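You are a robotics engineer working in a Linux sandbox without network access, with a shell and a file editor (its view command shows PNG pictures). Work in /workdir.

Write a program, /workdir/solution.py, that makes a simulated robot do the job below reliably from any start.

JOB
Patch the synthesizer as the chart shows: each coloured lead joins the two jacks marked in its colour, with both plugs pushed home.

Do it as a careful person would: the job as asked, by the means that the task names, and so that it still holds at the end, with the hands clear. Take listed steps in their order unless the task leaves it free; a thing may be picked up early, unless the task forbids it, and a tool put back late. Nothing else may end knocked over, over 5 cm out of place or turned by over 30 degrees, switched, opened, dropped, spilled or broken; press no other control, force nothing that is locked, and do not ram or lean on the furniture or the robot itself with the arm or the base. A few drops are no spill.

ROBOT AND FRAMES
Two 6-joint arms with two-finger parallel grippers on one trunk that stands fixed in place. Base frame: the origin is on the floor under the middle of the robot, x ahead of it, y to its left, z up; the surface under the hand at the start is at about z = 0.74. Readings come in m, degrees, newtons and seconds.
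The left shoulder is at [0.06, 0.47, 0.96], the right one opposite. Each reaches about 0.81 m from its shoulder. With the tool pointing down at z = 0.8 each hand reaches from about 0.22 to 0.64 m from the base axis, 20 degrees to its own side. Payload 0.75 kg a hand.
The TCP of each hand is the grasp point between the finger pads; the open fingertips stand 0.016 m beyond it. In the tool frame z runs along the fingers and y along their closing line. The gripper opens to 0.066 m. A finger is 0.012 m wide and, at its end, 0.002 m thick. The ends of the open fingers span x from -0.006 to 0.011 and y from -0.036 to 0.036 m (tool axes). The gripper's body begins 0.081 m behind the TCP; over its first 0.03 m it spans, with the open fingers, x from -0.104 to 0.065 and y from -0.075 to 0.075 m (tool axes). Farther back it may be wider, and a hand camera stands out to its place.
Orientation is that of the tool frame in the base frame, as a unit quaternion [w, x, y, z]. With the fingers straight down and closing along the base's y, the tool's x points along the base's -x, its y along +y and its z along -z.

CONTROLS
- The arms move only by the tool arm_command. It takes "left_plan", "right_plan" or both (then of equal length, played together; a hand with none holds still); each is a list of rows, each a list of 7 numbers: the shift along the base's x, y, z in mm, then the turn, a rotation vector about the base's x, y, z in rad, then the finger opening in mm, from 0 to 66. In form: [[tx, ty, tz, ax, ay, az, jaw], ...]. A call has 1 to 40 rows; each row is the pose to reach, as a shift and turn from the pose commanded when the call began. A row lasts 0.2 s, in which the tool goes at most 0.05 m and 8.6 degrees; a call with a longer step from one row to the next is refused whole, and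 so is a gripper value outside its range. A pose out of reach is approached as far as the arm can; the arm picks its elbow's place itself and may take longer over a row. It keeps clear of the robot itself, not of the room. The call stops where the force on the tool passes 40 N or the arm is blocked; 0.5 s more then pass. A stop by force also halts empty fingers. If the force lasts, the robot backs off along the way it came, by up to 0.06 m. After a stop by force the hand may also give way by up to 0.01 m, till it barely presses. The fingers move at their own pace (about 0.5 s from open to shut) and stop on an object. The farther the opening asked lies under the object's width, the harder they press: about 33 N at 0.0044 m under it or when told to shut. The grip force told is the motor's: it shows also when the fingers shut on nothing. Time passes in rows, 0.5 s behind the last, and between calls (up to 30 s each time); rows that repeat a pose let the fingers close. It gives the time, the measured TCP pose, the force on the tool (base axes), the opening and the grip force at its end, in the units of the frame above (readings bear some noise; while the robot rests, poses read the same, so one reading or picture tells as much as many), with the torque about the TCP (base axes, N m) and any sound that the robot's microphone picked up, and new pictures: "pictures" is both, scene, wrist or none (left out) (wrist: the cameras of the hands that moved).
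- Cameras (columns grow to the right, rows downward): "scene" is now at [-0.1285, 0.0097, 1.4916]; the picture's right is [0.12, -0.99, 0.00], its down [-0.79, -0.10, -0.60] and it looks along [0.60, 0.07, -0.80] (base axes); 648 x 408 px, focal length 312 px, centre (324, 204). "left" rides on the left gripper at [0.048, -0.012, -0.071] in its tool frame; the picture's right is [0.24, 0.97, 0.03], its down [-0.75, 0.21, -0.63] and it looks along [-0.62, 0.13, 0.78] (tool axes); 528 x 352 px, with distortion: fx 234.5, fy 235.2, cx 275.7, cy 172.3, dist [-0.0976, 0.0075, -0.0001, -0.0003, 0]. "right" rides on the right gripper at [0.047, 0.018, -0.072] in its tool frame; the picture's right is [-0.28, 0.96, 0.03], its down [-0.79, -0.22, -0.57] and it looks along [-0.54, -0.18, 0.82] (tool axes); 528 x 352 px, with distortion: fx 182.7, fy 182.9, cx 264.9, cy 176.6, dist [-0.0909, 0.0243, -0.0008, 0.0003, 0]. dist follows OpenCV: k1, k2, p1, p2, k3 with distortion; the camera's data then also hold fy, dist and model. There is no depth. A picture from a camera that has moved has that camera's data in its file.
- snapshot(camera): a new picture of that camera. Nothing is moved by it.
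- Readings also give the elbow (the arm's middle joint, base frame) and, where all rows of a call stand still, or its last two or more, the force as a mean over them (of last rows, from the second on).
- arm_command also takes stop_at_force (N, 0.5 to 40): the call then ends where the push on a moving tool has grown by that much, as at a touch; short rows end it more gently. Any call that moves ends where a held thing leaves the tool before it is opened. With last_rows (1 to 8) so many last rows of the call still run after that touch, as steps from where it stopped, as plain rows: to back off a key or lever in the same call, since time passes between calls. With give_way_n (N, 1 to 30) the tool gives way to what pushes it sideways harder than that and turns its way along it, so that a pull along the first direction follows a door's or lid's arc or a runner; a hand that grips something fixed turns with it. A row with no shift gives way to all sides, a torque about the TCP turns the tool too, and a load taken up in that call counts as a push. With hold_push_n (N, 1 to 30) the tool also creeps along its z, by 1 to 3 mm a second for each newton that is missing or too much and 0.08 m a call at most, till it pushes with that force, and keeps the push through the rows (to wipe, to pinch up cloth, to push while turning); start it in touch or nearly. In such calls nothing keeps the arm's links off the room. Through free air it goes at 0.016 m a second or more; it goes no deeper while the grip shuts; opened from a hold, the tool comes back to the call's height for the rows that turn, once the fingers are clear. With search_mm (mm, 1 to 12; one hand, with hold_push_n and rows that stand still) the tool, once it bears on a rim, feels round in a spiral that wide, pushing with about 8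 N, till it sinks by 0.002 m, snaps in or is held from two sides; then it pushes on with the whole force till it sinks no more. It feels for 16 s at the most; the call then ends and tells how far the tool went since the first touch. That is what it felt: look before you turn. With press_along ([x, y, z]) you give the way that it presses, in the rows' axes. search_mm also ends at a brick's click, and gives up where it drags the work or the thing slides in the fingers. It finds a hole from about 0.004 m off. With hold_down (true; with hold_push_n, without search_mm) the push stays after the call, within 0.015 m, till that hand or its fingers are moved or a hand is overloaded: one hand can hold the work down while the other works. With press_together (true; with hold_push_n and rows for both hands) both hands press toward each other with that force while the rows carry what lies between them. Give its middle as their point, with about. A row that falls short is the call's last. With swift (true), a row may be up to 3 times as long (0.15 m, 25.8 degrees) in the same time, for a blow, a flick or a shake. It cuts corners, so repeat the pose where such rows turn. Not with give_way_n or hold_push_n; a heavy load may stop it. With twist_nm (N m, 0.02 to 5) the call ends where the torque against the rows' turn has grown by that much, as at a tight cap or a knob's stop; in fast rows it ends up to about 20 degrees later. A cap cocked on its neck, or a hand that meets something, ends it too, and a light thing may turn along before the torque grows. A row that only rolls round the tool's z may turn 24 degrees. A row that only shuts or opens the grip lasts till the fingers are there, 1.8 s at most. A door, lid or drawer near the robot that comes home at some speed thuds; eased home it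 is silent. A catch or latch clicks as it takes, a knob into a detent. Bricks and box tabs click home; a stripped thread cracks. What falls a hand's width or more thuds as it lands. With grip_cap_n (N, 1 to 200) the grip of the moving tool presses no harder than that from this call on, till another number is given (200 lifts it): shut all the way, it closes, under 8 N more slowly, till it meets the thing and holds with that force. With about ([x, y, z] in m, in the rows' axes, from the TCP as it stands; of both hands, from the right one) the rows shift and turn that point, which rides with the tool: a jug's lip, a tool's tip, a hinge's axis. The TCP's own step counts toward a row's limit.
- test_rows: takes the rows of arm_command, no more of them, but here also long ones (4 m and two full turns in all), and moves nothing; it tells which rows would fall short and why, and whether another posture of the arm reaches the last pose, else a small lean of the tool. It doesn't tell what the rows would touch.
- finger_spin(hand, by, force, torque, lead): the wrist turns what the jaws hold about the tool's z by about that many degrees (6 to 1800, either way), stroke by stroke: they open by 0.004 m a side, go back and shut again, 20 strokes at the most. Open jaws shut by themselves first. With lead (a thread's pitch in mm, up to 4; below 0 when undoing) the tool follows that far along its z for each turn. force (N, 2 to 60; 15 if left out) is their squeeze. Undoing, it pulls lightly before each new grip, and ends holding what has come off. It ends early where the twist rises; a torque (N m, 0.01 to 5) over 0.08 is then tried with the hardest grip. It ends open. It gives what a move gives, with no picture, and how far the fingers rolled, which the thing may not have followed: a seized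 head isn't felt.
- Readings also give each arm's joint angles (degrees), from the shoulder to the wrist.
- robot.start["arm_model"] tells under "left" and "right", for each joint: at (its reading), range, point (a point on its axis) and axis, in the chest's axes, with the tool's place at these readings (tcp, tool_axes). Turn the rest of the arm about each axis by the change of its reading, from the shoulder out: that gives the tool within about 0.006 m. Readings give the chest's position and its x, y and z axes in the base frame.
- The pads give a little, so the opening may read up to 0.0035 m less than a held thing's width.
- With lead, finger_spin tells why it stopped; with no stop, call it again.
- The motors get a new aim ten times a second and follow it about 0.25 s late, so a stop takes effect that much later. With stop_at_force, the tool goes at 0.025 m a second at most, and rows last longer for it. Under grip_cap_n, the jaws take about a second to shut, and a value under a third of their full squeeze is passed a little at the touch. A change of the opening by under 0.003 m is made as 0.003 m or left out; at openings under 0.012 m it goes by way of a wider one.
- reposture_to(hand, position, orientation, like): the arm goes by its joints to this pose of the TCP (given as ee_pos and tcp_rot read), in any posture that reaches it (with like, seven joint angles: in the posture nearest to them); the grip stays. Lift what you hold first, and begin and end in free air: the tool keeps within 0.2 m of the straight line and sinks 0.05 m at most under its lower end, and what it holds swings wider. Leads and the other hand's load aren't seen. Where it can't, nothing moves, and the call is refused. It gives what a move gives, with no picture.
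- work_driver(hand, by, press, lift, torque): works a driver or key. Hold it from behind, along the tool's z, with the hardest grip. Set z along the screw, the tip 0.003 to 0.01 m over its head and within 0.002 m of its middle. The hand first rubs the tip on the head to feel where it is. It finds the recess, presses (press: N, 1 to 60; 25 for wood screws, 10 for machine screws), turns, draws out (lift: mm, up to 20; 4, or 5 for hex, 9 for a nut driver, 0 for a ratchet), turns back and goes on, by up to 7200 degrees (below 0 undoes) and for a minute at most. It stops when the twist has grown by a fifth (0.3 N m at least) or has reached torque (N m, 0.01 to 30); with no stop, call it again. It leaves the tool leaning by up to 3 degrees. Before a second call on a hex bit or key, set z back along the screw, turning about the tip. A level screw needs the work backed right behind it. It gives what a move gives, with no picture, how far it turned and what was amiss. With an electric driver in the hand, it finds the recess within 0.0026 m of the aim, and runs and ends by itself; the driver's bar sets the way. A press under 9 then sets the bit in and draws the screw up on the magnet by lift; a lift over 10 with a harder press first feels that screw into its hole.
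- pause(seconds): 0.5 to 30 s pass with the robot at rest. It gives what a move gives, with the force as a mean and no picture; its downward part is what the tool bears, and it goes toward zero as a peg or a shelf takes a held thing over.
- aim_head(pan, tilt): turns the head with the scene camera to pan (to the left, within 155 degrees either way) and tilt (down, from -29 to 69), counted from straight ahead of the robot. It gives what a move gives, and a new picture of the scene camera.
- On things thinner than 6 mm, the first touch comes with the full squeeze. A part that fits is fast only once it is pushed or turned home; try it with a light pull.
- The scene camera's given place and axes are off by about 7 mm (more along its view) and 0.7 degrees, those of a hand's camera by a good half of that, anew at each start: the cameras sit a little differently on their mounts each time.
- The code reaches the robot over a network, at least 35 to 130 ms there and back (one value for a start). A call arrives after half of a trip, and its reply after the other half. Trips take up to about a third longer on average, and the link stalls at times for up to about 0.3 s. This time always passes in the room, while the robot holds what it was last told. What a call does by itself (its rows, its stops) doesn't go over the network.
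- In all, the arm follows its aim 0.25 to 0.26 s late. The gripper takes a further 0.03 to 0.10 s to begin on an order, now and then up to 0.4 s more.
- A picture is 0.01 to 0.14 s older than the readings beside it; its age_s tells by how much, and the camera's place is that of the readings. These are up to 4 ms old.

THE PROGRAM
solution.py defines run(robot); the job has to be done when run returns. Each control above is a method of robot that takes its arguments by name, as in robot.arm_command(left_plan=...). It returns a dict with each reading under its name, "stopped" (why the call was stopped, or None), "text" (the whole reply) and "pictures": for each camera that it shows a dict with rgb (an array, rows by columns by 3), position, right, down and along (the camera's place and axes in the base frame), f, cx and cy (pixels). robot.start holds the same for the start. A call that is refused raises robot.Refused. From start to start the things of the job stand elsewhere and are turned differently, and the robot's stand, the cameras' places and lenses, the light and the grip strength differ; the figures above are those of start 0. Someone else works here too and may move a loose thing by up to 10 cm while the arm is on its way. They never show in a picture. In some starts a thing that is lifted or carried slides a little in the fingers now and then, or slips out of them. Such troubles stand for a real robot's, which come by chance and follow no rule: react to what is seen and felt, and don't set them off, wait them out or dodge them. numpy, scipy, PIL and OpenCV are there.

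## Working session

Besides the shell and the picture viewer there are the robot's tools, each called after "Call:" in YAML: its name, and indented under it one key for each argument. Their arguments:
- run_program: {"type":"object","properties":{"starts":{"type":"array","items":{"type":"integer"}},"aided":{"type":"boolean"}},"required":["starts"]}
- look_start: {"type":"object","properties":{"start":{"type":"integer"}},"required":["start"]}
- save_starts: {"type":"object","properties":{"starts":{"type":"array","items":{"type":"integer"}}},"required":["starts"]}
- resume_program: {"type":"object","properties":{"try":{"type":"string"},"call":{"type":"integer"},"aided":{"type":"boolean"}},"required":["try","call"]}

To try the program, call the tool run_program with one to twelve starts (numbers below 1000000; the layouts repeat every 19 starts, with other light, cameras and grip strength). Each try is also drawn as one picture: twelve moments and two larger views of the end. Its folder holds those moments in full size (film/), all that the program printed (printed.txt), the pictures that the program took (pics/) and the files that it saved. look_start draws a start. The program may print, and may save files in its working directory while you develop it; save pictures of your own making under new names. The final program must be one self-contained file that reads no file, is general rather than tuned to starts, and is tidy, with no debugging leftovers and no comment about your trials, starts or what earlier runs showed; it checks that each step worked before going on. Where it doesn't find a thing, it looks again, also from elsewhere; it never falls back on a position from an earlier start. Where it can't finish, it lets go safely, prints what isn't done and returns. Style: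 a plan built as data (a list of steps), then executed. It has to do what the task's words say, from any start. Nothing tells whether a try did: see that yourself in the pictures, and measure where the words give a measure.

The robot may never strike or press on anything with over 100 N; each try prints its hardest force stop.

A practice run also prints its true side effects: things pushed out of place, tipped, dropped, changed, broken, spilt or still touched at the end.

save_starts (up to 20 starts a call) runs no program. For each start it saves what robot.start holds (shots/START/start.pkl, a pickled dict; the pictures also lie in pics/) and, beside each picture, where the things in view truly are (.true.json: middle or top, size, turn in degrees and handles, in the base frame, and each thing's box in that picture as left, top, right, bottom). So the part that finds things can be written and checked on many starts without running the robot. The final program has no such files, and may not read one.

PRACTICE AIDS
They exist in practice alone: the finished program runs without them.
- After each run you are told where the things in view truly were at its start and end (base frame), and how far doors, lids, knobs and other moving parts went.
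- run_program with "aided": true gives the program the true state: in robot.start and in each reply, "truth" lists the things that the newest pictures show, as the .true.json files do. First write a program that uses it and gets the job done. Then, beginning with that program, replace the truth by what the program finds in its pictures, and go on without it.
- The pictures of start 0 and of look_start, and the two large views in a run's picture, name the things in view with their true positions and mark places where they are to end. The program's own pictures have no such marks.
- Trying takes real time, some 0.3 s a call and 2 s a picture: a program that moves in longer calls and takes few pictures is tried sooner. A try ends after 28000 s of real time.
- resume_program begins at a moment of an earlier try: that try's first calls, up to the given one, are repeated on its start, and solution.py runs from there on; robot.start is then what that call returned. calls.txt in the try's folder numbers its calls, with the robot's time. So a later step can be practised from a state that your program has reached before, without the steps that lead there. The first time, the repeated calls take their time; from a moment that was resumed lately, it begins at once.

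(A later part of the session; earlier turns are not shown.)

```bash
cd /workdir && cat src/pick.py; cat exp/full.py; cat exp/harness.py; cat o.sh seg.sh
```

```text
# ---------------------------------------------------------------------------------------------- picking a plug up

# Ways to hold a plug: where along it, how far beyond the TCP, the opening before (mm), the width held, how
# freely the fingers' slant may be chosen, and the part that still shows.
Hold = namedtuple("Hold", "station depth jaw width freedom part")
BY_PIN = Hold(0.020, 0.009, 38.0, 2 * PIN_RADIUS, 0.22, BODY_ONLY)       # to hand it over
BY_BODY = Hold(-0.013, 0.009, 28.0, 2 * BODY_RADIUS, 0.45, ENDS_ONLY)    # crosswise, as it is lifted from the table
READY = Hold(-0.016, 0.009, 28.0, 2 * BODY_RADIUS, 0.025, FRONT_ONLY)    # along the fingers, to plug it in
BY_CABLE = Hold(0.0, 0.005, 36.0, 2 * CABLE_RADIUS, 0.3, WHOLE)          # the cable's middle, to keep it off the jack
PAD_GIVE = 0.00118
Pick = namedtuple("Pick", "cost arm hold plug tool entry jaw")
SCAN_SPOTS = [(x, y * side) for x, y in ((0.04, 0.28), (-0.12, 0.28), (0.2, 0.3), (0.0, 0.09), (-0.13, 0.09), (0.16, 0.1))
              for side in (1, -1)]


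def grasp(plug, hold, slant, short=0.0):
    """The tool pose for a hold from the plug's x side, fingers `slant` off its axis, stopping `short` of it."""
    axes = about(Y, -slant)
    return plug @ pose(axes, vector(short, 0, hold.station) - axes @ [0.002, 0, hold.depth])


def centred(held, hold):
    """A plug's pose in the tool's frame once the fingers have drawn it into their middle plane."""
    axes = about(Y, np.arctan2(held[0, 2], held[2, 2]))
    return pose(axes, apply(held, UP * hold.station) * [1, 0, 1] - axes[:, 2] * hold.station)


def close_on(rig, arm, hold, plug, away, play=1.0):
    """Shut the fingers on a plug. If they miss it, or their opening is off by more than `play` (m), draw back along `away`."""
    rig.grip(arm, 0)
    if not arm.grips(hold) or abs(arm.opening + PAD_GIVE - hold.width * rig.room.size) > play:
        rig.grip(arm, 1000 * hold.width + 10)
        rig.go(arm, shifted(arm.tool, away * 0.05))
        raise Trouble("the %s hand got no good hold" % arm.hand)
    arm.hold, arm.held = hold, centred(inverse(arm.tool) @ plug, hold)


def let_go(rig, arm, jaw):
    arm.hold = None
    rig.grip(arm, jaw)


def track_panel(rig):
    """See from the head where the synthesizer stands now."""
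    room, view = rig.room, rig.look_round()
    panel, _, score = find_panel(view, room.panel[2, 3], [room.size])
    if score > 0.35 and length(apply(panel, JACKS) - apply(room.panel, JACKS)).max() > 0.01:
        room.panel = panel
    seen = sight_panel(view, room.panel, room.size, (0.01, 0.01))
    if seen and len(seen[1]) >= 6:
        was, now = room.jacks[seen[1]], view.on_plane(seen[2], room.panel[:3, 3])
        arms, others = was - was.mean(axis=0), now - now.mean(axis=0)
        spin = about(Z, np.cross(arms, others)[:, 2].sum() / dot(arms, others).sum())
        room.panel = pose(spin, now.mean(axis=0) - spin @ was.mean(axis=0)) @ room.panel


def overlook(rig):
    """Take the arms aside and see from the head where the synthesizer and the chart are now."""
    travel(rig, {arm: parked(arm) for arm in rig.arms})
    track_panel(rig)
    chart, size, score = find_chart(rig.scene, rig.head_tint, rig.room.table)
    if score > 0.45:
        rig.room.chart, rig.room.chart_size = chart, size


def thick_spots(room, shot, centre, reach, least, off_panel):
    """Places as high as a lying plug where a shot shows the lead's colour as thick as a plug, the plainest first."""
    step = 0.002
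    points = centre * LEVEL + sheet(np.arange(-reach[0], reach[0], step), np.arange(-reach[1], reach[1], step),
                                    room.table + BODY_RADIUS * room.size)
    top = sample(shot.like, shot.view.project(points)) * (shot.view.depth(points) > 0)
    top = cv2.morphologyEx(top, cv2.MORPH_TOPHAT, np.ones((18, 18)))
    strength = cv2.GaussianBlur(top, (0, 0), 0.004 / step) - cv2.GaussianBlur(top, (0, 0), 0.013 / step)
    strength *= room.shows_table(shot.view.eye, points, off_panel)
    if room.anchor is not None:
        strength *= length(np.cross(unit(points - shot.view.eye), apply(room.home(room.anchor), BODY_MIDDLE) - shot.view.eye)) > 0.014
    peaks = (strength >= cv2.dilate(strength, np.ones((7, 7)))) & (strength > least)
    return points[peaks][np.argsort(-strength[peaks])]


def raised_spots(room, shots, centre):
    """Places at any height where all shots show the lead's colour as thick as a plug, the plainest first."""
    steps = np.arange(-0.11, 0.11, 0.003)
    points = centre * LEVEL + vector(steps[:, None, None], steps[:, None], room.table + np.arange(0.006, 0.15, 0.003))
    radii = np.array([sample(cv2.distanceTransform(np.uint8(shot.like > 0.45), cv2.DIST_L2, 5), shot.view.project(points))
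                      * shot.view.depth(points) / shot.view.f[0] for shot in shots]) / (BODY_RADIUS * room.size)
    least = radii.min(axis=0)
    peaks = (least >= maximum_filter(least, 5)) & (least > 0.55) & (radii.max(axis=0) < 1.6)
    spots = points[peaks][np.argsort(np.abs(least[peaks] - 1))]
    return spots[room.chart_gap(spots) > 0.005]


def loose_plugs(room, shots, centre):
    """The plugs that the shots show near a place, as [(pose, score)], best first."""
    found = []

    def fit(spot, axes, spread):
        if all(length(apply(plug, BODY_MIDDLE) - spot) > 0.007 for plug, score in found if score > 0.65):
            points = spot + axes * BODY_LENGTH * 0.55 + DICE.normal(size=axes.shape) * spread[:1:-1] * 1.3
            best = np.argmax(np.mean([shot.scores(points, axes) for shot in shots], axis=0))
            plug = find_plug(shots, pose(frame(axes[best], UP), points[best]), spread)[0]
            scores = [shot.merits(plug[None, :3, 3], plug[None, :3, 2], strict=True) for shot in shots]
            if room.anchor is None or length(apply(plug, BODY_MIDDLE) - apply(room.home(room.anchor), BODY_MIDDLE)) > 0.015:
                found.append((plug, np.mean(scores) - (0.5 * np.std(scores) + 0.03) * (spread is not LYING)))

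    for shot in shots:
        for spot in thick_spots(room, shot, centre, (0.13, 0.13), 0.33, True)[:6]:
            fit(spot, heading(DICE.uniform(0, 7, 500)), LYING)
    if all(score < 0.75 for _, score in found):
        for spot in raised_spots(room, shots, centre)[:10]:
            fit(spot, unit(DICE.normal(size=(3000, 3))), np.array([0.2, 0.2, 0.003, 0.003, 0.003]))
    found.sort(key=lambda entry: -entry[1])
    return [entry for i, entry in enumerate(found) if entry[1] > 0.4 and all(
        length(apply(entry[0], BODY_MIDDLE) - apply(better[0], BODY_MIDDLE)) > 0.011 for better in found[:i])]


def view_spot(rig, arm, spot, colour, aside):
    """A close shot of a place, from `aside` (rad) of the line to the arm's shoulder."""
    outward = bearing(spot - arm.kin.shoulder)
    eye = spot + 0.19 * unit(UP - 0.42 * heading(outward + aside))

    def tools(v):
        axes = turn(v[..., :3] * LEVEL) @ leaning(v[..., 2], 0)
        return pose(axes, spot - axes[..., 2] * v[..., 3:])

    def cost(v):
        return (crowding(rig, {arm: arm.kin.solve(tools(v))}, wary=0.02) + (v[:, 2] - outward) ** 2
                + (length(apply(tools(v), arm.mount[:3, 3]) - eye) / 0.025) ** 2)

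    arm.jaw = WIDE
    travel(rig, {arm: arm.kin.solve(tools(feasible(rig, cost, [0, 0, outward, 0.115], [0.25, 0.25, 0.4, 0.015], 200)))})
    return rig.shot(arm, colour, favour=1)


def plan_picks(rig, arm, hold, plug, shots):
    """Ways for an arm to take a loose plug: straight down, or down where it is thin and then along it, parting its neighbours."""
    usual, thin = [1.4, 0, 0, 0, 0.0015], [(station - hold.station, 12.5) for station in (0.018, -0.042)]
    clutter = [(shot.view, shot.tint.likeness(shot.image, None)) for shot in shots]

    def tools(v):
        slant, roll, twist, along, short = v.T
        pivot = UP * hold.station
        return grasp(plug @ pose(about(Z, roll) @ about(X, twist), pivot + vector(0, 0, along)) @ pose(position=-pivot), hold, slant, short)

    def cost(v):
        def crowded(along, short, opening):
            return crowding(rig, {arm: arm.kin.solve(tools(v + [0, 0, 0, along, short]))}, {arm: opening})

        landing = apply(tools(v + [0, 0, 0, entry, 0]), tread)
        litter = np.min([sample(image, view.project(landing), 1) for view, image in clutter], axis=0)
        return (np.maximum(crowded(0, 0, max(jaw, 1000 * hold.width + 6)), crowded(entry, 0, jaw) + 1.5 if entry else 0)
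                + 0.5 * crowded(entry, 0.045, hold.jaw) + 15 * litter.mean(axis=1) + 1.5 * (jaw < 13)
                + np.sum(((v - usual) / [0.45, 0.15, 0.03 if entry else 0.3, 0.003, 0.0015]) ** 2, axis=1))

    for entry, jaw in [(0, 1000 * hold.width + 10)] + [way for way in thin if abs(way[0]) < 0.04]:
        tread = sheet(np.linspace(-0.004, 0.01, 5), np.outer([-1, 1], jaw / 2000 + np.array([-0.001, 0.001, 0.003])).ravel(),
                      hold.depth + 0.002).reshape(-1, 3)
        values, least = minimise(cost, usual, [0.4, 0.15, 0.03 if entry else 0.3, 0.002, 0.001], 300)
        yield Pick(least, arm, hold, plug, tools(values), entry, jaw)
        if least < 3:
            return


def search_lead(rig, colour, worker):
    """Look for a loose plug of a lead, first where the head sees its colour, and choose how to take it."""
    room, best, seen = rig.room, None, []
    shot = Shot(rig.scene, rig.head_tint, colour, room.size)
    spots = list(thick_spots(room, shot, vector(0.53, 0, 0), (0.34, 0.6), 0.22, colour == "white")[:4])
    for number, spot in enumerate(spots + [apply(room.panel, vector(x, y, 0.007 - CASE_HEIGHT)) for x, y in SCAN_SPOTS]):
        if best and best.cost < (8 if number < len(spots) else 40):
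            break
        on_top = rig.scene.on_plane(rig.scene.project(spot), room.panel[:3, 3]) if number < len(spots) else spot + UP * CASE_HEIGHT
        spot = on_top if room.gap(on_top) < 0.008 else spot
        if any(length(spot - other) < 0.05 for other in seen):
            continue
        seen.append(spot)
        looker = min(rig.arms, key=lambda arm: length(spot - arm.kin.shoulder))
        if length(rig.other(looker).tool[:3, 3] - spot) < 0.35:
            travel(rig, {rig.other(looker): parked(rig.other(looker))})
        shots = [view_spot(rig, looker, spot, colour, aside) for aside in (-0.8, 0.8)]
        for plug, score in loose_plugs(room, shots, spot)[:2]:
            for arm in [arm for arm in rig.arms if length(plug[:3, 3] - arm.kin.shoulder) < 0.78]:
                for pick in plan_picks(rig, arm, BY_BODY if arm is worker else BY_PIN, plug, shots):
                    pick = pick._replace(cost=pick.cost + excess(-score, -0.8, 0.08) + 2 * (arm is worker))
                    best = pick if best is None or pick.cost < best.cost else best
    if best is None or best.cost > 80:
        raise Trouble("no %s plug was found that can be picked up" % colour)
    return best


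def pick_up(rig, colour, worker):
    """Lift a loose plug of a lead: the working hand takes its body, the other hand its pin."""
    overlook(rig)
    _, arm, hold, plug, tool, entry, jaw = search_lead(rig, colour, worker)
    if length(rig.other(arm).tool[:3, 3] - plug[:3, 3]) < 0.35:
        travel(rig, {rig.other(arm): parked(rig.other(arm))})
    relative, away = inverse(plug) @ tool, unit(np.cross(tool[:3, 1], plug[:3, 2]))
    arm.jaw = hold.jaw + 6
    travel(rig, {arm: arm.kin.solve(shifted(tool, away * 0.045))})
    for short in (0.03, 0.014):
        rig.go(arm, shifted(plug @ relative, away * short))
        plug, scores = find_plug([rig.shot(arm, colour)], plug, [0.02, 0.05, 0.0007, 0.002, 0.002])
        if scores[0] < 0.4:
            raise Trouble("the %s plug is no longer where it was seen" % colour)
    arm.jaw, landing = jaw, shifted(plug @ relative, plug[:3, 2] * entry)
    rig.go(arm, shifted(landing, away * 0.014))
    rig.go(arm, landing, speed=0.03, free=False)
    if abs(entry) > 0.005:
        rig.grip(arm, 1000 * hold.width + 7)
        rig.go(arm, plug @ relative, speed=0.03, free=False)
    if dot((arm.tool - plug @ relative)[:3, 3], away) > 0.006:
        rig.grip(arm, arm.jaw + 14)
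        rig.go(arm, shifted(arm.tool, away * 0.045))
        raise Trouble("something lies in the way of the %s plug" % colour)
    close_on(rig, arm, hold, plug, away)
    rig.go(arm, shifted(arm.tool, away * 0.045))
    if rig.room.anchor is None:    # straight up, the lead slips out from under its neighbours and does not drag them
        rig.move({arm: [nearby(rig, arm, shifted(arm.tool, UP * height), 0.05) for height in (0.12, 0.24, 0.35)]}, 0.15)


def put_down(rig, arm):
    """Lay the held plug on the table beside the synthesizer, or on the panel if its lead is plugged in there."""
    room = rig.room
    spot = apply(room.panel, [0.03, 0.3 * arm.side, -0.03]) if room.anchor is None else room.jacks[room.anchor] + [-0.07, 0, 0.06]
    tool = pose(leaning(bearing(spot - arm.kin.shoulder), 0.4), spot)
    for height in (0.35, 0.17, 0.0) if room.anchor is None else (0.0,):
        travel(rig, {arm: nearby(rig, arm, shifted(tool, UP * height), 0.04), rig.other(arm): parked(rig.other(arm))}, 0.15)
    let_go(rig, arm, WIDE)
    withdraw(rig, arm, 3)
import sys, time
def _f(x, k=1, n=1):
    return " ".join(("%%.%df" % n) % v for v in np.ravel(x) * k)
def _caller(d=2):
    f = sys._getframe(d)
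    while f.f_code.co_name in ("feasible", "w", "<lambda>", "<genexpr>", "go", "reach", "<listcomp>"): f = f.f_back
    return f.f_code.co_name
def _wrap(owner, name, after):
    d = owner if isinstance(owner, dict) else None
    f = d[name] if d else getattr(owner, name)
    def w(*a, **k):
        t0 = time.process_time(); r = f(*a, **k); after(_caller(), r, time.process_time() - t0, *a, **k); return r
    if d: d[name] = w
    else: setattr(owner, name, w)
VIEWS, FITS, G = {}, [], globals()
def _seen(who, v, dt, rig, arm=None):
    v.picture["n"] = PROXY.n
    VIEWS[PROXY.n] = dict(who=who if who != "shot" else _caller(4), cam=arm.hand if arm else "scene", place=v.place, tool=arm.tool if arm else None, jaw=arm.opening if arm else 0, colour=NOW[0],
                          picture={**v.picture, "rgb": cv2.imencode(".jpg", v.rgb, [cv2.IMWRITE_JPEG_QUALITY, 96, cv2.IMWRITE_JPEG_SAMPLING_FACTOR, cv2.IMWRITE_JPEG_SAMPLING_FACTOR_444])[1]})
def _fit(who, r, dt, shots, guess, spread, *a, **k):
    FITS.append(dict(who=who, n=[s.view.picture["n"] for s in shots], colour=shots[0].colour, guess=guess, spread=spread, plug=r[0], scores=r[1]))
    d = inverse(guess) @ r[0]
    if who != "fitted": note("  fit", who, _f(r[1], 1, 2), "d", _f(d[:3, 3], 1e3), "tilt", _f(d[:2, 2], 57.3))
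def _min(who, r, dt, *a, **k):
    if who not in ("plan_seating", "find_chart", "search_plug"): note("  opt", who, "%.1f" % r[1], _f(r[0], 1, 2) if len(r[0]) < 12 else "", "cpu %.1f" % dt)
def _move(who, r, dt, rig, paths, *a, **k):
    note("  mv", who, *["%s %s e %s F %s o %.1f" % (m.hand[0], _f(m.tool[:3, 3], 1e3, 0), _f((m.tool - m.kin.forward(p[-1]))[:3, 3], 1e3), _f(rig.reply[m.hand + "_force"], 1, 0), m.opening * 1e3) for m, p in paths.items()])
def _held(arm): return "held %s phi %.1f" % (_f(arm.held[:3, 3], 1e3), np.degrees(np.arctan2(arm.held[0, 2], arm.held[2, 2])))
NOW = [None]
_wrap(Rig, "look", _seen); _wrap(Rig, "look_round", _seen); _wrap(G, "find_plug", _fit); _wrap(G, "minimise", _min); _wrap(Rig, "move", _move)
_wrap(Rig, "grip", lambda who, r, dt, rig, arm, jaw: note("  grip", arm.hand[0], jaw, "%.1f" % (arm.opening * 1e3), "F", _f(rig.reply[arm.hand + "_force"], 1, 0)))
_wrap(G, "close_on", lambda who, r, dt, rig, arm, *a: note("  closed", _held(arm)))
_wrap(G, "sight_panel", lambda who, r, dt, v, panel, *a: note("  rings", who, r and len(r[1])))
_wrap(G, "watch_swing", lambda who, r, dt, rig, arm, c, p: note("  swing %.1f" % (r[1] * 1e3), _f(apply(inverse(p), r[0][:3, 3]), 1e3)))
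def _tip(rig, p):
    d = apply(p, UP * PIN_LENGTH * rig.room.size) - rig.room.jacks; return _f(d[np.argmin(length(d))], 1e3)
_wrap(G, "loose_plugs", lambda who, r, dt, *a: note("  loose", [(_f(p[:3, 3], 1e3, 0), round(s, 2)) for p, s in r]))
SEAT = [None]
def _st(): s = SEAT[0]; return _f(about(Z, -s.forward) @ s.tip, 1e3)
_wrap(Seating, "__init__", lambda who, r, dt, s, *a: SEAT.__setitem__(0, s))
def _aimed(who, r, dt, s, *a): note("  aim", _held(s.arm), "fix", _f(apply(s.fix, s.arm.tool[:3, 3]) - s.arm.tool[:3, 3], 1e3), "tip", _st())
_wrap(Seating, "take_aim", _aimed)
def _sh(who, r, dt, rig, arm, colour, *a):
    note("  held " + who, _f(r[0][:3, 3], 1e3), "lat %.1f slid %.1f" % (np.degrees(r[0][1, 2]), -1 if r[1] is None else r[1] * 1e3), _f(FITS[-1]["scores"], 1, 2))
    FITS[-1]["plug"] = arm.tool @ r[0]
_wrap(G, "see_held", _sh)
_wrap(G, "see_slant", lambda who, r, dt, rig, arm, *a: note("  slant", _held(arm), _f(FITS[-2]["scores"], 1, 2)))
def _stroked(who, r, dt, s, aside, h):
    note("  @", "dry" if h > 0 else "dip", _st(), "F", _f(s.rig.reply[s.arm.hand + "_force"], 1, 0))
def _missed(who, r, dt, s, n, *a):
    if who == "find_hole" and (n[-1] == 12 or s.tip[2] < -0.006):
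        note("  @ deep", _st(), n[-1])
        if s.tip[2] > -0.006: s.rig.look(s.arm)
def _laid(who, r, dt, rig, *a): rig.look_round()
_wrap(Seating, "press", _missed); _wrap(G, "take_cable", _laid); _wrap(Seating, "take_aim", lambda who, r, dt, s: s.rig.room.anchor is not None and LEADS < 9 and s.rig.look_round())
_wrap(Seating, "stroke", _stroked)
_wrap(Seating, "press", lambda who, r, dt, s, n, *a: note("  @ press", n[-1], a, "SNAP" * s.rig.snapped, _st(), "lean", _f((about(Z, -s.forward) @ (s.fix @ s.arm.tool @ s.arm.held)[:3, 2])[:2], 57.3), "F", _f(s.rig.reply[s.arm.hand + "_force"], 1, 0)))
def _announce(name):
    f = G[name]
    def w(rig, *a, **k):
        note(name.upper(), *[getattr(x, "hand", x) for x in a if isinstance(x, (str, int, Arm))]); return f(rig, *a, **k)
    G[name] = w
for _n in ("pick_up", "hand_over", "catch_other_end", "plug_in", "recover", "show_plug", "put_down", "shed_cable", "take_cable", "lay_cable", "hang_anew"): _announce(_n)
_advance = advance
def advance(rig, step, *a):
    NOW[0] = step.colour
    if TROUBLES[0] >= LIMIT: raise Exception("too many troubles")
    for arm in rig.arms: arm.picture = {**arm.picture, "rgb": arm.picture["rgb"] * 0}
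    rig.head_picture = {**rig.head_picture, "rgb": rig.head_picture["rgb"] * 0}; rig.reply = {**rig.reply, "pictures": None}
    checkpoint((rig, PLAN)); return _advance(rig, step, *a)
def main(robot, state):
    global PLAN
    try:
        if state:
            rig, PLAN = state; rig.retries = 0; PLAN = make_plan({s.colour: s.jacks for s in PLAN})
        else:
            rig = Rig(robot); survey_room(rig); PLAN = make_plan(study_chart(rig))
        rig.room.__dict__ = {**Room(None, None).__dict__, **rig.room.__dict__}
        todo = [s for s in PLAN if not all(j in rig.room.seated for j in s.jacks)][:LEADS]
        for step in todo * (1 if state else 2):
            carry_out(rig, step)
            if not all(j in rig.room.seated for j in step.jacks): print("GAVE UP", step.colour)
        overlook(rig)
        print("SEATED", len(rig.room.seated), rig.room.loose or "")
    finally:
        pickle.dump((VIEWS, FITS), open("views.pkl", "wb"))
_wrap(G, "search_lead", lambda who, r, dt, *a: note("  chosen %.1f" % r.cost, r.arm.hand, _f(r.plug[:3, 3], 1e3, 0), "entry", _f(r.entry, 1e3, 0), r.jaw))

def _standing(who, r, dt, s): FITS[-1]["plug"] = s.arm.tool @ FITS[-1]["plug"]; note("  @ standing", r is not None and _f(about(Z, -s.forward) @ ((s.fix @ r)[:3, 3] - s.home[:3, 3]), 1e3), _f(FITS[-1]["scores"], 1, 2))
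_wrap(Seating, "see_standing", _standing)
_wrap(G, "let_go", lambda who, r, dt, *a: who == "plug_in" and SEAT[0].see_standing())
_wrap(Seating, "push_home", lambda who, r, dt, s, *a: (s.see_standing(), r or print("NOT SNAPPED")))
_wrap(Seating, "pull_out", lambda who, r, dt, s: note("  pulled", r))
_wrap(Seating, "brush", lambda who, r, dt, s, *a: note("  @ brushed", _f(a, 1e3)))

TROUBLES = [0]
_wrap(G, "recover", lambda *a: TROUBLES.__setitem__(0, TROUBLES[0] + 1))
def _traced(who, r, dt, shot, p, way):
    VIEWS[PROXY.n]["trace"] = r[0]; note("  trace %.2f" % r[1], _f(r[0][5] - p[5], 1e3))
_wrap(G, "trace_cable", _traced)


# ---------------------------------------------------------------- development harness
import pickle, builtins, traceback, base64, zlib, io
np.set_printoptions(precision=4, suppress=True, linewidth=200)
rad = np.radians
_out = open("out.txt", "w")
def print(*a, **k): builtins.print(*a, **k, file=_out, flush=True)
class _Pickler(pickle.Pickler):
    def persistent_id(self, o):
        if isinstance(o, Proxy): return "robot"
        if isinstance(o, Hold): return next(n for n in ("BY_PIN", "BY_BODY", "READY", "BY_CABLE") if globals()[n] is o)
        if isinstance(o, type) and globals().get(o.__name__) is o and o.__module__ == Proxy.__module__: return o.__name__
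class _Unpickler(pickle.Unpickler):
    def persistent_load(self, p): return PROXY if p == "robot" else globals()[p]
def _dumps(o):
    b = io.BytesIO(); _Pickler(b).dump(o); return zlib.compress(b.getvalue(), 1)
def checkpoint(state, tag=""):
    open("state_%d.bin" % PROXY.n, "wb").write(_dumps(state)); print("CHECKPOINT", PROXY.n, tag)
def keep(name, o):
    open("keep_%d_%s.bin" % (PROXY.n, name), "wb").write(_dumps(o))
def note(*a):
    print("[%d t=%.0f]" % (PROXY.n, PROXY.t), *a)
class Proxy:
    def __init__(self, robot):
        self.r = robot; self.start = robot.start; self.Refused = robot.Refused; self.log = []; self.n = RESUME_CALL * (robot.start['time'] > 0); self.t = 0; self.rig = None
    def __getattr__(self, name):
        f = getattr(self.r, name)
        def g(**kw):
            self.n += 1
            r = f(**kw)
            self.t = r.get("time", self.t)
            e = dict(r); e["pictures"] = {c: {**p, "rgb": zlib.crc32(np.ascontiguousarray(p["rgb"]).tobytes())} for c, p in (r.get("pictures") or {}).items()}
            self.log.append((self.n, name, kw, e))
            extra = [l for l in r.get("text", "").split("\n") if any(w in l for w in ("sound", "heard", "short", "stopp", "click", "thud"))]
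            if extra: note("   >>", extra)
            return r
        return g
def run(robot):
    global PROXY
    PROXY = Proxy(robot)
    try:
        main(PROXY, _Unpickler(io.BytesIO(zlib.decompress(base64.b64decode(STATE)))).load() if STATE and PROXY.n else None)
    except Exception:
        print("\n".join(l for l in traceback.format_exc().split("\n")[3:] if l.strip(" ~^"))); builtins.print("EXC")
    finally:
        pickle.dump(PROXY.log, open("log.pkl", "wb"))
def show(arm, goal=None, tag=""):
    t = arm.tool
    e = "" if goal is None else "err %s %s" % (((t - goal)[:3, 3] * 1000).round(1), np.degrees(rotvec(t[:3, :3] @ goal[:3, :3].T)).round(1))
    note(tag, arm.hand, t[:3, 3], e, "q", np.degrees(arm.q).round(), "F", arm.force, "open", arm.opening)
def grasp_on(plug,s,h,phi,depth=.009):
    a=plug[:3,2];h=unit(h-np.dot(h,a)*a)
    ax=frame(a*np.cos(phi)+h*np.sin(phi),a*np.sin(phi)-h*np.cos(phi))
    return pose(ax,plug[:3,3]+a*s-ax@[.002,0,depth])
def moved(T,d): return pose(T[:3,:3],T[:3,3]+d)
def pshow(tag,p,arm,sc=None):
    h=inverse(arm.tool)@p
    note(tag,np.round(sc,2) if sc else '',p[:3,3],p[:3,2],'in',arm.hand,(h[:3,3]*1e3).round(1),np.degrees([np.arctan2(h[0,2],h[2,2]),h[1,2]]).round(1))
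#!/bin/bash
d=$(ls -d /workdir/runs/${1:-}* | tail -1); [ -d /workdir/runs/$1 ] && [ -n "$1" ] && d=/workdir/runs/$1; echo $d; sed 's/  */ /g;s/\[ /[/g;s/ \]/]/g' $d/out.txt | grep -v "survey_room\|rings add\|CHECKP\|mv travel\|mv hand_over\|opt view\|opt travel\|grip . 66"
#!/bin/bash
# seg.sh run_start from to [grep -v pattern]
r=$(printf %03d ${1%_*})_start${1#*_}
/workdir/o.sh $r | awk -v a=$2 -v b=$3 '/^\[/{n=substr($1,2)+0} n>=a&&n<=b' | grep -v "${4:-mv \|fit \|opt }" | sed 's/ t=[0-9]*\]//;s/^\[//' | cut -c1-${W:-150}
```

```bash
cd /workdir && cat src/colour.py src/calib.py; cat vw.py sc.py sm.py; python sm.py 37
```

```text
# Lead colours as places in the chroma plane (toward red, toward yellow-green) of a white-balanced picture.
PALETTE = {"red": (0.66, 0.04), "orange": (0.60, 0.26), "yellow": (0.45, 0.50), "green": (-0.22, 0.42),
           "teal": (-0.53, -0.01), "blue": (-0.40, -0.38), "purple": (0.0, -0.41), "pink": (0.31, -0.12),
           "white": (0.0, 0.0)}
KNOWN = 4    # by so much a lead's colour is favoured once it is known which plug is in view


def chroma(rgb):
    rgb = np.asarray(rgb, np.float32)
    plane = np.array([[1.0, 0.0], [-0.5, 0.866], [-0.5, -0.866]], np.float32)
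    return rgb @ plane / np.hypot(rgb.max(axis=-1, keepdims=True), 25)


class Tint:
    """How one camera renders white, the table and the leads."""

    def __init__(self):
        self.whites, self.tables, self.hues = [], [], np.ones(60)
        self.gain, self.table, self.leads = np.ones(3, np.float32), np.array([0.22, 0.2]), np.array(list(PALETTE.values()))

    def learn(self, view, panel, size):
        def colours(points):
            points = apply(panel, points.reshape(-1, 3) * size)
            pixels = view.project(points)
            values = sample(view.rgb, pixels[view.inside(pixels) & (view.depth(points) > 0)]).astype(np.float32)
            return values[np.argsort(values.sum(axis=1))]

        face = colours(sheet(np.arange(-0.055, 0.068, 0.0015), np.arange(-0.15, 0.15, 0.0015)))
        self.whites.append(unit(face[int(0.85 * len(face)):int(0.98 * len(face))].mean(axis=0)))
        white = np.median(self.whites, axis=0)
        self.gain = (white.mean() / white).astype(np.float32)
        beside = np.r_[-0.34:-0.2:0.01, 0.2:0.34:0.01]
        table = colours(sheet(np.arange(-0.14, 0.1, 0.01), beside, -CASE_HEIGHT))
        table = table[(table.max(axis=1) > 90) & (table.max(axis=1) < 250)]
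        if len(table) > 60:
            self.tables.append(np.median(table, axis=0))
            self.table = np.median(chroma(np.array(self.tables) * self.gain), axis=0)
        self.learn_reds(chroma(cv2.blur(view.rgb, (2, 2)) * self.gain))

    def learn_reds(self, shades):
        """Red and orange lie only 20 degrees of hue apart, so find where this camera shows the two."""
        self.hues += np.histogram(np.degrees(bearing(shades[length(shades) > 0.45])), 60, (-15.5, 44.5))[0]
        counts = cv2.GaussianBlur(self.hues, (0, 0), 2).ravel()
        shift = np.radians(np.argmax(counts[10:31] * counts[30:51] * np.hanning(31)[5:-5]) - 10)
        self.leads[:2] = [PALETTE["red"], PALETTE["orange"]] @ about(Z, -shift)[:2, :2]

    def likeness(self, rgb, colour, favour=1):
        """From 0 to 1: how much each pixel looks like this lead (None: any lead) and not like another or the table."""
        rgb = rgb * self.gain
        shades = np.vstack([self.leads, self.table, self.table * 1.2], dtype=np.float32)
        softness = float(np.clip(0.11 * dot(self.table, self.table), 0.002, 0.011)) if colour == "white" else 0.011
        votes = np.exp(np.minimum((chroma(rgb) @ shades.T - 0.5 * dot(shades, shades)) / softness, 70))
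        mine = votes[..., list(PALETTE).index(colour)] if colour else votes[..., :len(PALETTE)].sum(axis=-1)
        share = favour * mine / (votes.sum(axis=-1) + (favour - 1) * mine)
        return share * np.clip(rgb.max(axis=-1) / (50 if favour == 1 else 40) - 1, 0, 1) if colour == "white" else share


# ---------------------------------------------------------------------------------------------- surveying

class Survey:
    """Finds the panel's place and size, with the errors of the joints and the cameras, from sightings of the jacks."""
    SPREAD = np.r_[0.05, 0.02, 0.02, 0.02, 0.05,
                   np.tile(np.r_[0.02, 0.007, 0.01, 0.04, 0.04, 0.04, [0.006] * 3, 0.003, 0.003, 0.008], 2),
                   [0.01] * 3, 0.006, 0.006, 0.015]
    PART = {"left": slice(5, 17), "right": slice(17, 29), "scene": slice(29, 35)}
    NOISE = np.diag(np.repeat([0.0016, 0.0006], 3) ** 2)

    def __init__(self, rig):
        self.rig, self.rough = rig, (rig.room.panel, rig.room.size)
        self.values, self.sightings = np.zeros(len(self.SPREAD)), []

    def add(self, arm, doubt):
        """Keep what the newest picture of a hand, or of the head if arm is None, shows of the jacks."""
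        room = self.rig.room
        seen = sight_panel(arm.view if arm else self.rig.scene, room.panel, room.size, doubt)
        if seen is None or len(seen[1]) < 7:
            return False
        (arm.tint if arm else self.rig.head_tint).learn(seen[0], room.panel, room.size)
        view, _, spread = fit_camera(seen[0], room.jacks[seen[1]], seen[2], (0.3, 0.3), 0.15)
        weight = np.linalg.inv(np.linalg.cholesky(spread + (self.NOISE if arm else 0)))
        place = inverse(room.panel) @ view.place
        place[:3, 3] /= room.size
        self.sightings.append((arm, arm.reading if arm else view.told, place, weight))
        return True

    def placed(self, values):
        return nudged(self.rough[0], np.r_[0, 0, values[:4]]), self.rough[1] * (1 + values[4])

    def misfits(self, values):
        panel, size = self.placed(values)
        out = []
        for arm, reading, place, weight in self.sightings:
            error = values[self.PART[arm.hand if arm else "scene"]]
            model = arm.kin.forward(reading + error[:6]) @ arm.told_mount if arm else reading
            model = model @ pose(turn(error[-6:-3]), error[-3:])
            seen = panel @ pose(place[:3, :3], place[:3, 3] * size)
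            out.append(weight @ np.r_[cv2.Rodrigues(seen[:3, :3] @ model[:3, :3].T)[0][:, 0], seen[:3, 3] - model[:3, 3]])
        return np.array(out)

    def solve(self):
        """Set the rig by all sightings so far; gives how badly each of them fits."""
        for tolerance in (100, 15, 6, 6):
            misfit = self.misfits(self.values)
            trust = 1 / (1 + (length(misfit)[:, None] / tolerance) ** 2)
            slope = np.array([((self.misfits(self.values + step) - misfit) * trust).ravel() / 0.02
                              for step in np.diag(self.SPREAD) * 0.02]).T
            self.values = self.values - self.SPREAD * np.linalg.solve(
                slope.T @ slope + np.eye(len(self.values)), slope.T @ (misfit * trust).ravel() + self.values / self.SPREAD)
        self.rig.room.panel, self.rig.room.size = self.placed(self.values)
        for arm in self.rig.arms:
            error = self.values[self.PART[arm.hand]]
            arm.offset, arm.mount = error[:6], arm.told_mount @ pose(turn(error[6:9]), error[9:])
        error = self.values[self.PART["scene"]]
        self.rig.head_error = pose(turn(error[:3]), error[3:])
        return length(self.misfits(self.values))


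# Tool poses for viewing the panel: ahead of, beside and above its middle, heading inward and tilt (degrees).
SURVEY_POSES = [(-0.09, 0.20, 0.17, 60, 15), (-0.10, 0.10, 0.12, 30, 10), (-0.12, 0.10, 0.11, -25, 25),
                (-0.06, 0.07, 0.13, -10, 55), (-0.05, 0.00, 0.12, 15, 45), (-0.04, 0.10, 0.11, 45, 20),
                (-0.02, 0.15, 0.13, 85, 45), (0.00, 0.20, 0.12, 110, 15), (-0.06, 0.17, 0.14, 75, -20),
                (-0.10, 0.12, 0.16, 0, -25), (-0.15, 0.22, 0.10, 45, 10)]
HEAD_AIMS = [(5, 48), (15, 40), (-8, 42), (20, 55)]


def survey_room(rig):
    """Find the panel from the head, then measure it and each arm's errors with the hand cameras."""
    for arm in rig.arms:
        rig.fix_aim(arm)
    rig.move({arm: [parked(arm)] for arm in rig.arms})
    for pan, tilt in HEAD_AIMS:
        rig.head_picture = rig.call("aim_head", pan=pan, tilt=tilt)["pictures"]["scene"]
        panel, size, score = find_panel(rig.scene)
        rig.room = Room(panel, size)
        survey = Survey(rig)
        if score > 0.5 and survey.add(None, (0.02, 0.01)):
            break
    else:
        raise Trouble("the synthesizer was not found")
    for arm in rig.arms:
        count = 0
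        for x, y, z, inward, tilt in SURVEY_POSES:
            axes = leaning(bearing(panel[:3, 0]) - arm.side * np.radians(inward), np.radians(tilt))
            spot = apply(panel, [x, y * arm.side, z])
            spot[0] = max(spot[0], PLATFORM_EDGE + 0.09)
            postures = arm.kin.solve(pose(axes, spot + np.outer([0, 0.03, 0.06, 0.09], unit((arm.kin.shoulder - spot) * LEVEL))))
            for q in postures[arm.kin.leeway(postures).min(axis=1) > 0][:1]:
                rig.move({arm: [q]})
                rig.grip(arm, WIDE)
                rig.look(arm)
                count += survey.add(arm, np.array([0.06, 0.014]) / np.sqrt(1 + 2 * count))
                survey.solve()
        rig.move({arm: [parked(arm)]})
        if count < 6:
            raise Trouble("the %s camera does not see the jacks" % arm.hand)


def study_chart(rig):
    """Find the chart and read it: {colour: (jack, jack)}. Two pictures from the head have to agree."""
    room, readings = rig.room, []
    for pan, tilt in HEAD_AIMS[1::-1] + HEAD_AIMS[::-1]:
        rig.head_picture = rig.call("aim_head", pan=pan, tilt=tilt)["pictures"]["scene"]
        room.chart, room.chart_size, score = find_chart(rig.scene, rig.head_tint, room.table)
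        pairs = score > 0.45 and read_chart(rig.scene, room.chart, room.chart_size)
        if pairs and pairs in readings:
            return pairs
        readings.append(pairs)
    raise Trouble("the chart could not be read")
from dev import *; loadall()
# vw.py cols scale run:n,n,a-b ...   views with fits drawn (scale 'z' = zoom on the fits)
cols,s=int(sys.argv[1]),sys.argv[2];ims=[]
for spec in sys.argv[3:]:
    run,ns=spec.split(':');d=rundir(run) if run.isdigit() else '/workdir/runs/%03d_start%s'%(int(run.split('_')[0]),run.split('_')[1])
    V,F=pickle.load(open(d+'/views.pkl','rb'))
    for t in ns.split(','):
        if t=='last': sel=[max(V)]
        elif t[0].isdigit(): a,b=(t.split('-')*2)[:2];sel=[n for n in V if int(a)<=n<=int(b)]
        else: sel=[n for n in V if V[n]['who']==t]
        for n in sel:
            e=V[n];v=View({**e['picture'],'rgb':cv2.imdecode(e['picture']['rgb'],1)},e['place']);fs=[f for f in F if n in f['n']]
            lab='%s:%d %s %s '%(run,n,e['cam'][0],e['who'][:9])+' '.join('%.2f'%f['scores'][f['n'].index(n)] for f in fs[-4:])
            if s=='z':
                if fs: ims.append(drawplug(v,fs[-1]['plug'],1.0,256,lab))
                continue
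            im=v.rgb;k=float(s);flip=im.shape[0]==352
            if flip: M=np.array([[-k,0,527*k],[0,-k,351*k]])
            else: c=v.project([.5,.06,.79]);M=np.array([[1.6*k,0,k*(264-1.6*c[0])],[0,1.6*k,k*(176-1.6*c[1])]])
            im=cv2.warpAffine(im,M,(int(528*k),int(352*k)),flags=cv2.INTER_CUBIC)
            for f in fs:
                P=outline(v.eye,f['plug'][None,:3,3],f['plug'][None,:3,2],1.0,MARKS)[0][0]
                for q in v.project(P)@M[:,:2].T+M[:,2]: cv2.circle(im,tuple(int(x) for x in q),0,(0,255,255),-1)
            if 'trace' in e:
                for q in v.project(e['trace'])@M[:,:2].T+M[:,2]: cv2.circle(im,tuple(int(x) for x in q),0,(0,255,255),-1)
            cv2.putText(im,lab,(4,13),0,.42,(255,255,0),1);ims.append(im)
grid(ims,cols)
from dev import *; loadall()
# sc.py cols run:n|who|last ... : head pictures zoomed on the synth
ims=[]
for spec in sys.argv[2:]:
  run,ns=spec.split(':');shot,V,F,rig=views(run);S=[n for n in V if V[n]['cam']=='scene']
  for t in ns.split(','):
    if t[0].isdigit(): a,b=(t.split('-')*2)[:2];sel=[n for n in S if int(a)<=n<=int(b)]
    elif t=='last': sel=S[-1:]
    else: sel=[n for n in S if V[n]['who']==t][1:]
    for n in sel:
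        v=shot(n,colour='red').view;c=v.project(rig.room.panel[:3,3]+[.02,0,.04]);k=2.0;M=np.array([[k,0,200-k*c[0]],[0,k,140-k*c[1]]])
        im=cv2.warpAffine((255*(v.rgb/255.)**.75).astype(np.uint8),M,(400,270),flags=cv2.INTER_CUBIC);cv2.putText(im,run.split('_')[-1]+':'+str(n),(3,264),0,.45,(255,255,0),1)
        ims.append(im)
grid(ims,int(sys.argv[1]))
import sys,glob,re
# sm.py RUN [start]: one line a lead
for d in sorted(glob.glob('/workdir/runs/%03d_start%s'%(int(sys.argv[1]),sys.argv[2] if len(sys.argv)>2 else '*')),key=lambda p:int(p.split('start')[1])):
    out=[];col=None
    for l in open(d+'/out.txt'):
        m=re.match(r'\[(\d+) t=\d+\] (PICK_UP|HAND_OVER|CATCH_OTHER_END|PLUG_IN|SHOW_PLUG|PUT_DOWN|SHED_CABLE|TAKE_CABLE|LAY_CABLE|HANG_ANEW|UNPLUG) (.*)',l)
        if m:
            w=m[3].split();c=[x for x in w if x not in('left','right') and not x.isdigit()];c=c[0] if c else col;h=[x for x in w if x in('left','right')]
            if c!=col:out.append('\n  '+c+':');col=c
            out.append({'PICK_UP':'P','HAND_OVER':'H','CATCH_OTHER_END':'C','PLUG_IN':'I','SHOW_PLUG':'S','PUT_DOWN':'D','SHED_CABLE':'SHED','TAKE_CABLE':'T','LAY_CABLE':'L','HANG_ANEW':'HANG','UNPLUG':'U'}[m[2]]+(h[0][0] if m[2]=='PLUG_IN' else '')+m[1])
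        elif '@ brushed' in l: out[-1]+='b'
        elif '@ deep' in l: out[-1]+='.'
        elif l.startswith(('TROUBLE','Trouble','NOT ','GAVE','SEATED','Not ')): out.append('<'+l.strip().replace('TROUBLE ','').replace('Trouble: ','').replace('the ','')[:60]+'>')
        elif 'thud' in l: out.append('THUD')
        elif re.match(r'\w*(Error|Exception)',l): out.append(l.strip())
    print(d.split('_')[-1],' '.join(out))
start20 
  white: P74 H94 C106 Ir122.. H145 T157 Ir166.. L188 
  pink: P192 H208 C220 Il236.. H261 T273 <right hand got no good hold> T282 <right arm cannot go straight there> T286 <right hand got no good hold> T295 <right hand got no good hold> Exception: too many troubles
start26 
  white: P74 H94 <right hand does not see white plug> H97 <right hand does not see white plug> H102 C114 Ir130.. H154 T166 Ir173.. L197 
  pink: P201 H217 C229 Il245.. H265 T277 Il285.. L308 IndexError: invalid index to scalar variable.
start28 
  white: P74 H102 C114 Ir130.. H152 T164 <left arm cannot go straight there> T169 Ir177.. L198 
  pink: P202 H218 C230 Il246.. H270 T282 Il291.. L315 IndexError: invalid index to scalar variable.
start32 
  white: P74 H94 C106 Ir122.. H146 T158 Ir165.. L192 
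  pink: P196 H212 C224 Il240.. H262 T274 Il281.. L306 IndexError: invalid index to scalar variable.
start33 
  white: P74 <something lies in way of white plug> P101 <something lies in way of white plug> P128 H156 C168 Ir184.. H209 T221 Ir229 S238 <white plug does not find its jack> H241 <white plug has turned in right hand> Exception: too many troubles
start56 
  white: P74 H94 H104 C118 Il134.. H159 T171 Il180.. L202 
  pink: P206 H222 C234 Il250.. H273 T285 Il292.. L315 IndexError: invalid index to scalar variable.
```

```bash
cd /workdir && awk '/^\[/{n=substr($1,2)+0} n>=205&&n<=246' runs/037_start33/out.txt | cut -c1-190; sed -n '225,240p' runs/037_start33/calls.txt | cut -c1-200
```

```text
[205 t=324]   grip r 23 23.2 F 2 3 1
[206 t=324]   fit see_own 0.91 d 0.4 0.5 2.5 tilt 0.0 0.0
[206 t=324]   @ standing -0.4 0.5 0.5 0.91
[207 t=326]   mv plug_in r 432 -80 847 e 0.2 -1.7 -3.1 F 1 -1 -5 o 23.2
[207 t=326]   opt nearby 0.0 0.00 0.00 0.00 0.00 0.00 0.00 cpu 0.0
[208 t=327]   mv withdraw r 426 -86 873 e -0.4 0.1 -1.0 F 7 6 -3 o 23.2
[208 t=327]   opt nearby 0.0 0.00 0.00 0.00 0.00 0.00 0.00 cpu 0.0
[209 t=329]   mv withdraw r 422 -92 897 e 0.5 0.4 -2.0 F 6 6 -3 o 23.2
CHECKPOINT 209 
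[209 t=329] HAND_OVER left white
[209 t=329]   opt plan_meeting 0.4 0.26 -0.07 0.97 -0.15 0.38 -1.32 1.27 0.40 cpu 0.2
[209 t=329]   opt travel 0.2  cpu 0.5
[210 t=336]   mv travel l 257 -64 956 e 0.5 0.8 -1.8 F -2 7 2 o 4.8 r 221 -108 1021 e 0.1 0.6 0.1 F 4 7 2 o 44.2
[212 t=338]   fit see_plug 1.22 d -0.8 -4.8 -3.5 tilt 2.3 -1.5
[212 t=338]   opt plan_take 0.3 -0.02 0.40 cpu 0.0
[213 t=341]   mv hand_over r 263 -94 1003 e 0.2 -0.7 -1.5 F -4 -7 -2 o 28.3
[214 t=341]   fit see_plug 0.78 0.86 d -3.0 -4.3 2.1 tilt -0.6 -1.1
[215 t=343]   mv take r 273 -71 994 e -0.2 -1.7 -0.7 F -4 -8 -2 o 28.3
[216 t=344]   grip r 0 12.3 F -6 -7 -0
[216 t=344]   closed held 6.6 0.0 23.5 phi 22.7
[217 t=345]   grip l 16.0 15.7 F -3 5 1
[218 t=347]   mv hand_over l 251 -40 955 e 0.5 -0.0 0.2 F 3 -7 -4 o 15.7
[219 t=348]   mv hand_over l 247 -26 955 e 0.0 -0.1 0.4 F 3 -7 -4 o 65.7
[220 t=348]   fit see_slant 0.82 d -0.5 -0.9 2.6 tilt -0.1 -0.0
[221 t=348]   fit see_own 0.61 d -2.0 -0.5 0.9 tilt -0.0 -0.3
[221 t=348]   held see_slant 5.5 -0.4 24.4 lat -0.3 slid 0.6 0.61
[221 t=348]   slant held 5.5 -0.4 24.4 phi 22.6 0.82
CHECKPOINT 221 
[221 t=348] TAKE_CABLE right white
[221 t=348]   opt take_cable 0.8 0.23 -0.06 1.00 -0.13 0.49 0.80 -1.38 1.34 cpu 0.1
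[222 t=352]   mv travel r 244 -58 1024 e 1.9 -0.9 -2.7 F -3 -8 -4 o 12.3 l 358 12 935 e -0.5 0.4 -1.0 F -6 5 2 o 65.7
[223 t=352]   opt trace_cable -0.7 -0.05 0.00 0.00 cpu 0.0
[223 t=352]   trace 0.74 32.7 -17.0 33.3
[225 t=366]   mv travel l 323 11 902 e -1.1 0.7 -1.6 F 1 -1 2 o 65.7
[226 t=366]   opt trace_cable -0.5 -0.02 -0.00 0.00 cpu 0.0
[226 t=366]   trace 0.49 3.8 16.8 -2.7
[226 t=366]   opt plan_take 0.9 0.04 1.28 cpu 0.0
[227 t=369]   mv take_cable l 362 -59 946 e -0.3 0.7 -0.5 F -4 7 4 o 35.6
[228 t=370]   grip l 0 1.8 F -2 4 2
[228 t=370]   closed held 1.4 0.0 5.5 phi 73.1
CHECKPOINT 229 
[229 t=370] PLUG_IN right white 7
[229 t=370]   opt plan_waiting 0.6 0.46 -0.03 0.91 0.59 0.24 -1.34 cpu 0.1
[229 t=370]   opt travel 0.2  cpu 0.6
[231 t=382]   mv travel r 489 -100 945 e -27.3 28.3 -5.3 F -16 -3 -4 o 12.5 l 474 -30 924 e 12.0 2.6 10.4 F -2 4 1 o 1.5
[232 t=384]   mv take_aim r 493 -99 904 e -23.5 29.8 3.1 F -5 6 5 o 12.2
[233 t=384]   fit see_own 0.54 d -1.2 -0.7 -2.0 tilt -0.0 0.3
[233 t=384]   held firm 3.6 -0.7 23.1 lat 0.3 slid 2.2 0.54
[233 t=384]   aim held 5.5 -0.4 24.4 phi 22.6 fix 0.0 0.0 0.0 tip 8.8 37.9 43.1
[235 t=386]   mv plug_in r 493 -100 917 e -23.3 28.4 -3.6 F -5 5 -4 o 12.5
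[236 t=392]   grip l 36.0 14.4 F 1 -1 -0
[236 t=392]   opt nearby 0.0 0.00 0.00 0.00 0.00 0.00 0.00 cpu 0.0
[237 t=393]   mv withdraw l 479 -17 940 e 6.9 -0.1 -3.8 F 17 -19 -6 o 14.6
[237 t=393]   opt nearby 0.0 0.00 0.00 0.00 0.00 0.00 0.00 cpu 0.0
[238 t=395]   mv withdraw l 477 -8 958 e 0.8 -2.3 -7.2 F 10 -10 -3 o 30.8
[238 t=395] SHOW_PLUG right white
[238 t=395]   opt show_plug 0.0 0.32 -0.03 0.92 -0.00 0.00 1.42 -0.46 1.25 cpu 0.1
[238 t=395]   opt travel 0.2  cpu 0.6
[239 t=401]   mv travel r 321 -36 946 e 0.9 -0.7 -0.9 F -2 -4 0 o 12.3 l 266 -6 918 e -1.5 -1.4 2.0 F 2 -7 -3 o 65.7
[240 t=401]   fit see_slant 0.27 d -2.4 -1.2 6.5 tilt -2.8 0.0
[241 t=401]   fit see_own 0.55 d 2.6 0.1 11.3 tilt -0.0 -0.0
[241 t=401]   held see_slant 12.1 0.0 34.3 lat -0.0 slid 9.5 0.55
[241 t=401]   slant held 12.1 0.0 34.3 phi 22.6 0.27
Trouble: the white plug does not find its jack
[241 t=401] RECOVER
CHECKPOINT 241 
[241 t=401] HAND_OVER right white
[241 t=401]   opt plan_meeting 0.0 0.27 -0.08 0.96 0.17 0.02 0.29 -2.08 1.25 cpu 0.2
[241 t=401]   opt travel 0.1  cpu 0.6
[242 t=410]   mv travel r 272 -86 991 e 1.7 -0.6 -1.5 F 2 1 2 o 12.3 l 263 0 956 e -1.5 -0.3 1.3 F 5 -6 -1 o 53.8
[244 t=411]   fit see_plug 0.22 d 16.2 11.4 0.8 tilt -7.5 0.6
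[244 t=411]   fit see_plug 0.69 d 8.1 -2.5 -10.5 tilt 38.7 1.5
[244 t=411]   fit see_plug 0.23 d 20.4 11.5 -6.7 tilt 15.4 1.0
[244 t=411]   fit see_plug 0.72 d 6.4 -2.4 -7.5 tilt 19.1 1.1
[244 t=411]   fit see_plug 0.21 d 14.3 -0.1 -16.0 tilt 24.4 6.7
[244 t=411]   fit see_plug 0.65 d 3.8 -2.1 -5.4 tilt -2.9 1.0
[244 t=411]   fit see_plug 0.18 d -17.7 -6.2 -2.5 tilt -31.5 3.2
[244 t=411]   fit see_plug 0.62 d 0.6 -2.1 -4.5 tilt -24.9 0.6
[244 t=411]   fit see_plug 0.01 d -9.7 1.1 3.0 tilt -22.6 -1.8
Trouble: the white plug has turned in the right hand
[244 t=411] RECOVER
  File "solution.py", line 2311, in main
    carry_out(rig, step)
  File "solution.py", line 2146, in carry_out
    action, *arguments = advance(rig, step, worker, jacks, failures)
  File "solution.py", line 2297, in advance
    if TROUBLES[0] >= LIMIT: raise Exception("too many troubles")
Exception: too many troubles
225 365.9 s arm_command
226 366.0 s snapshot
227 368.9 s arm_command
228 369.8 s arm_command
229 369.9 s snapshot
230 379.2 s arm_command
231 382.2 s arm_command
232 384.2 s arm_command
233 384.2 s snapshot
234 384.4 s snapshot
235 386.2 s arm_command
236 391.7 s arm_command
237 393.1 s arm_command
238 394.6 s arm_command
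239 400.9 s arm_command
240 400.9 s snapshot
```

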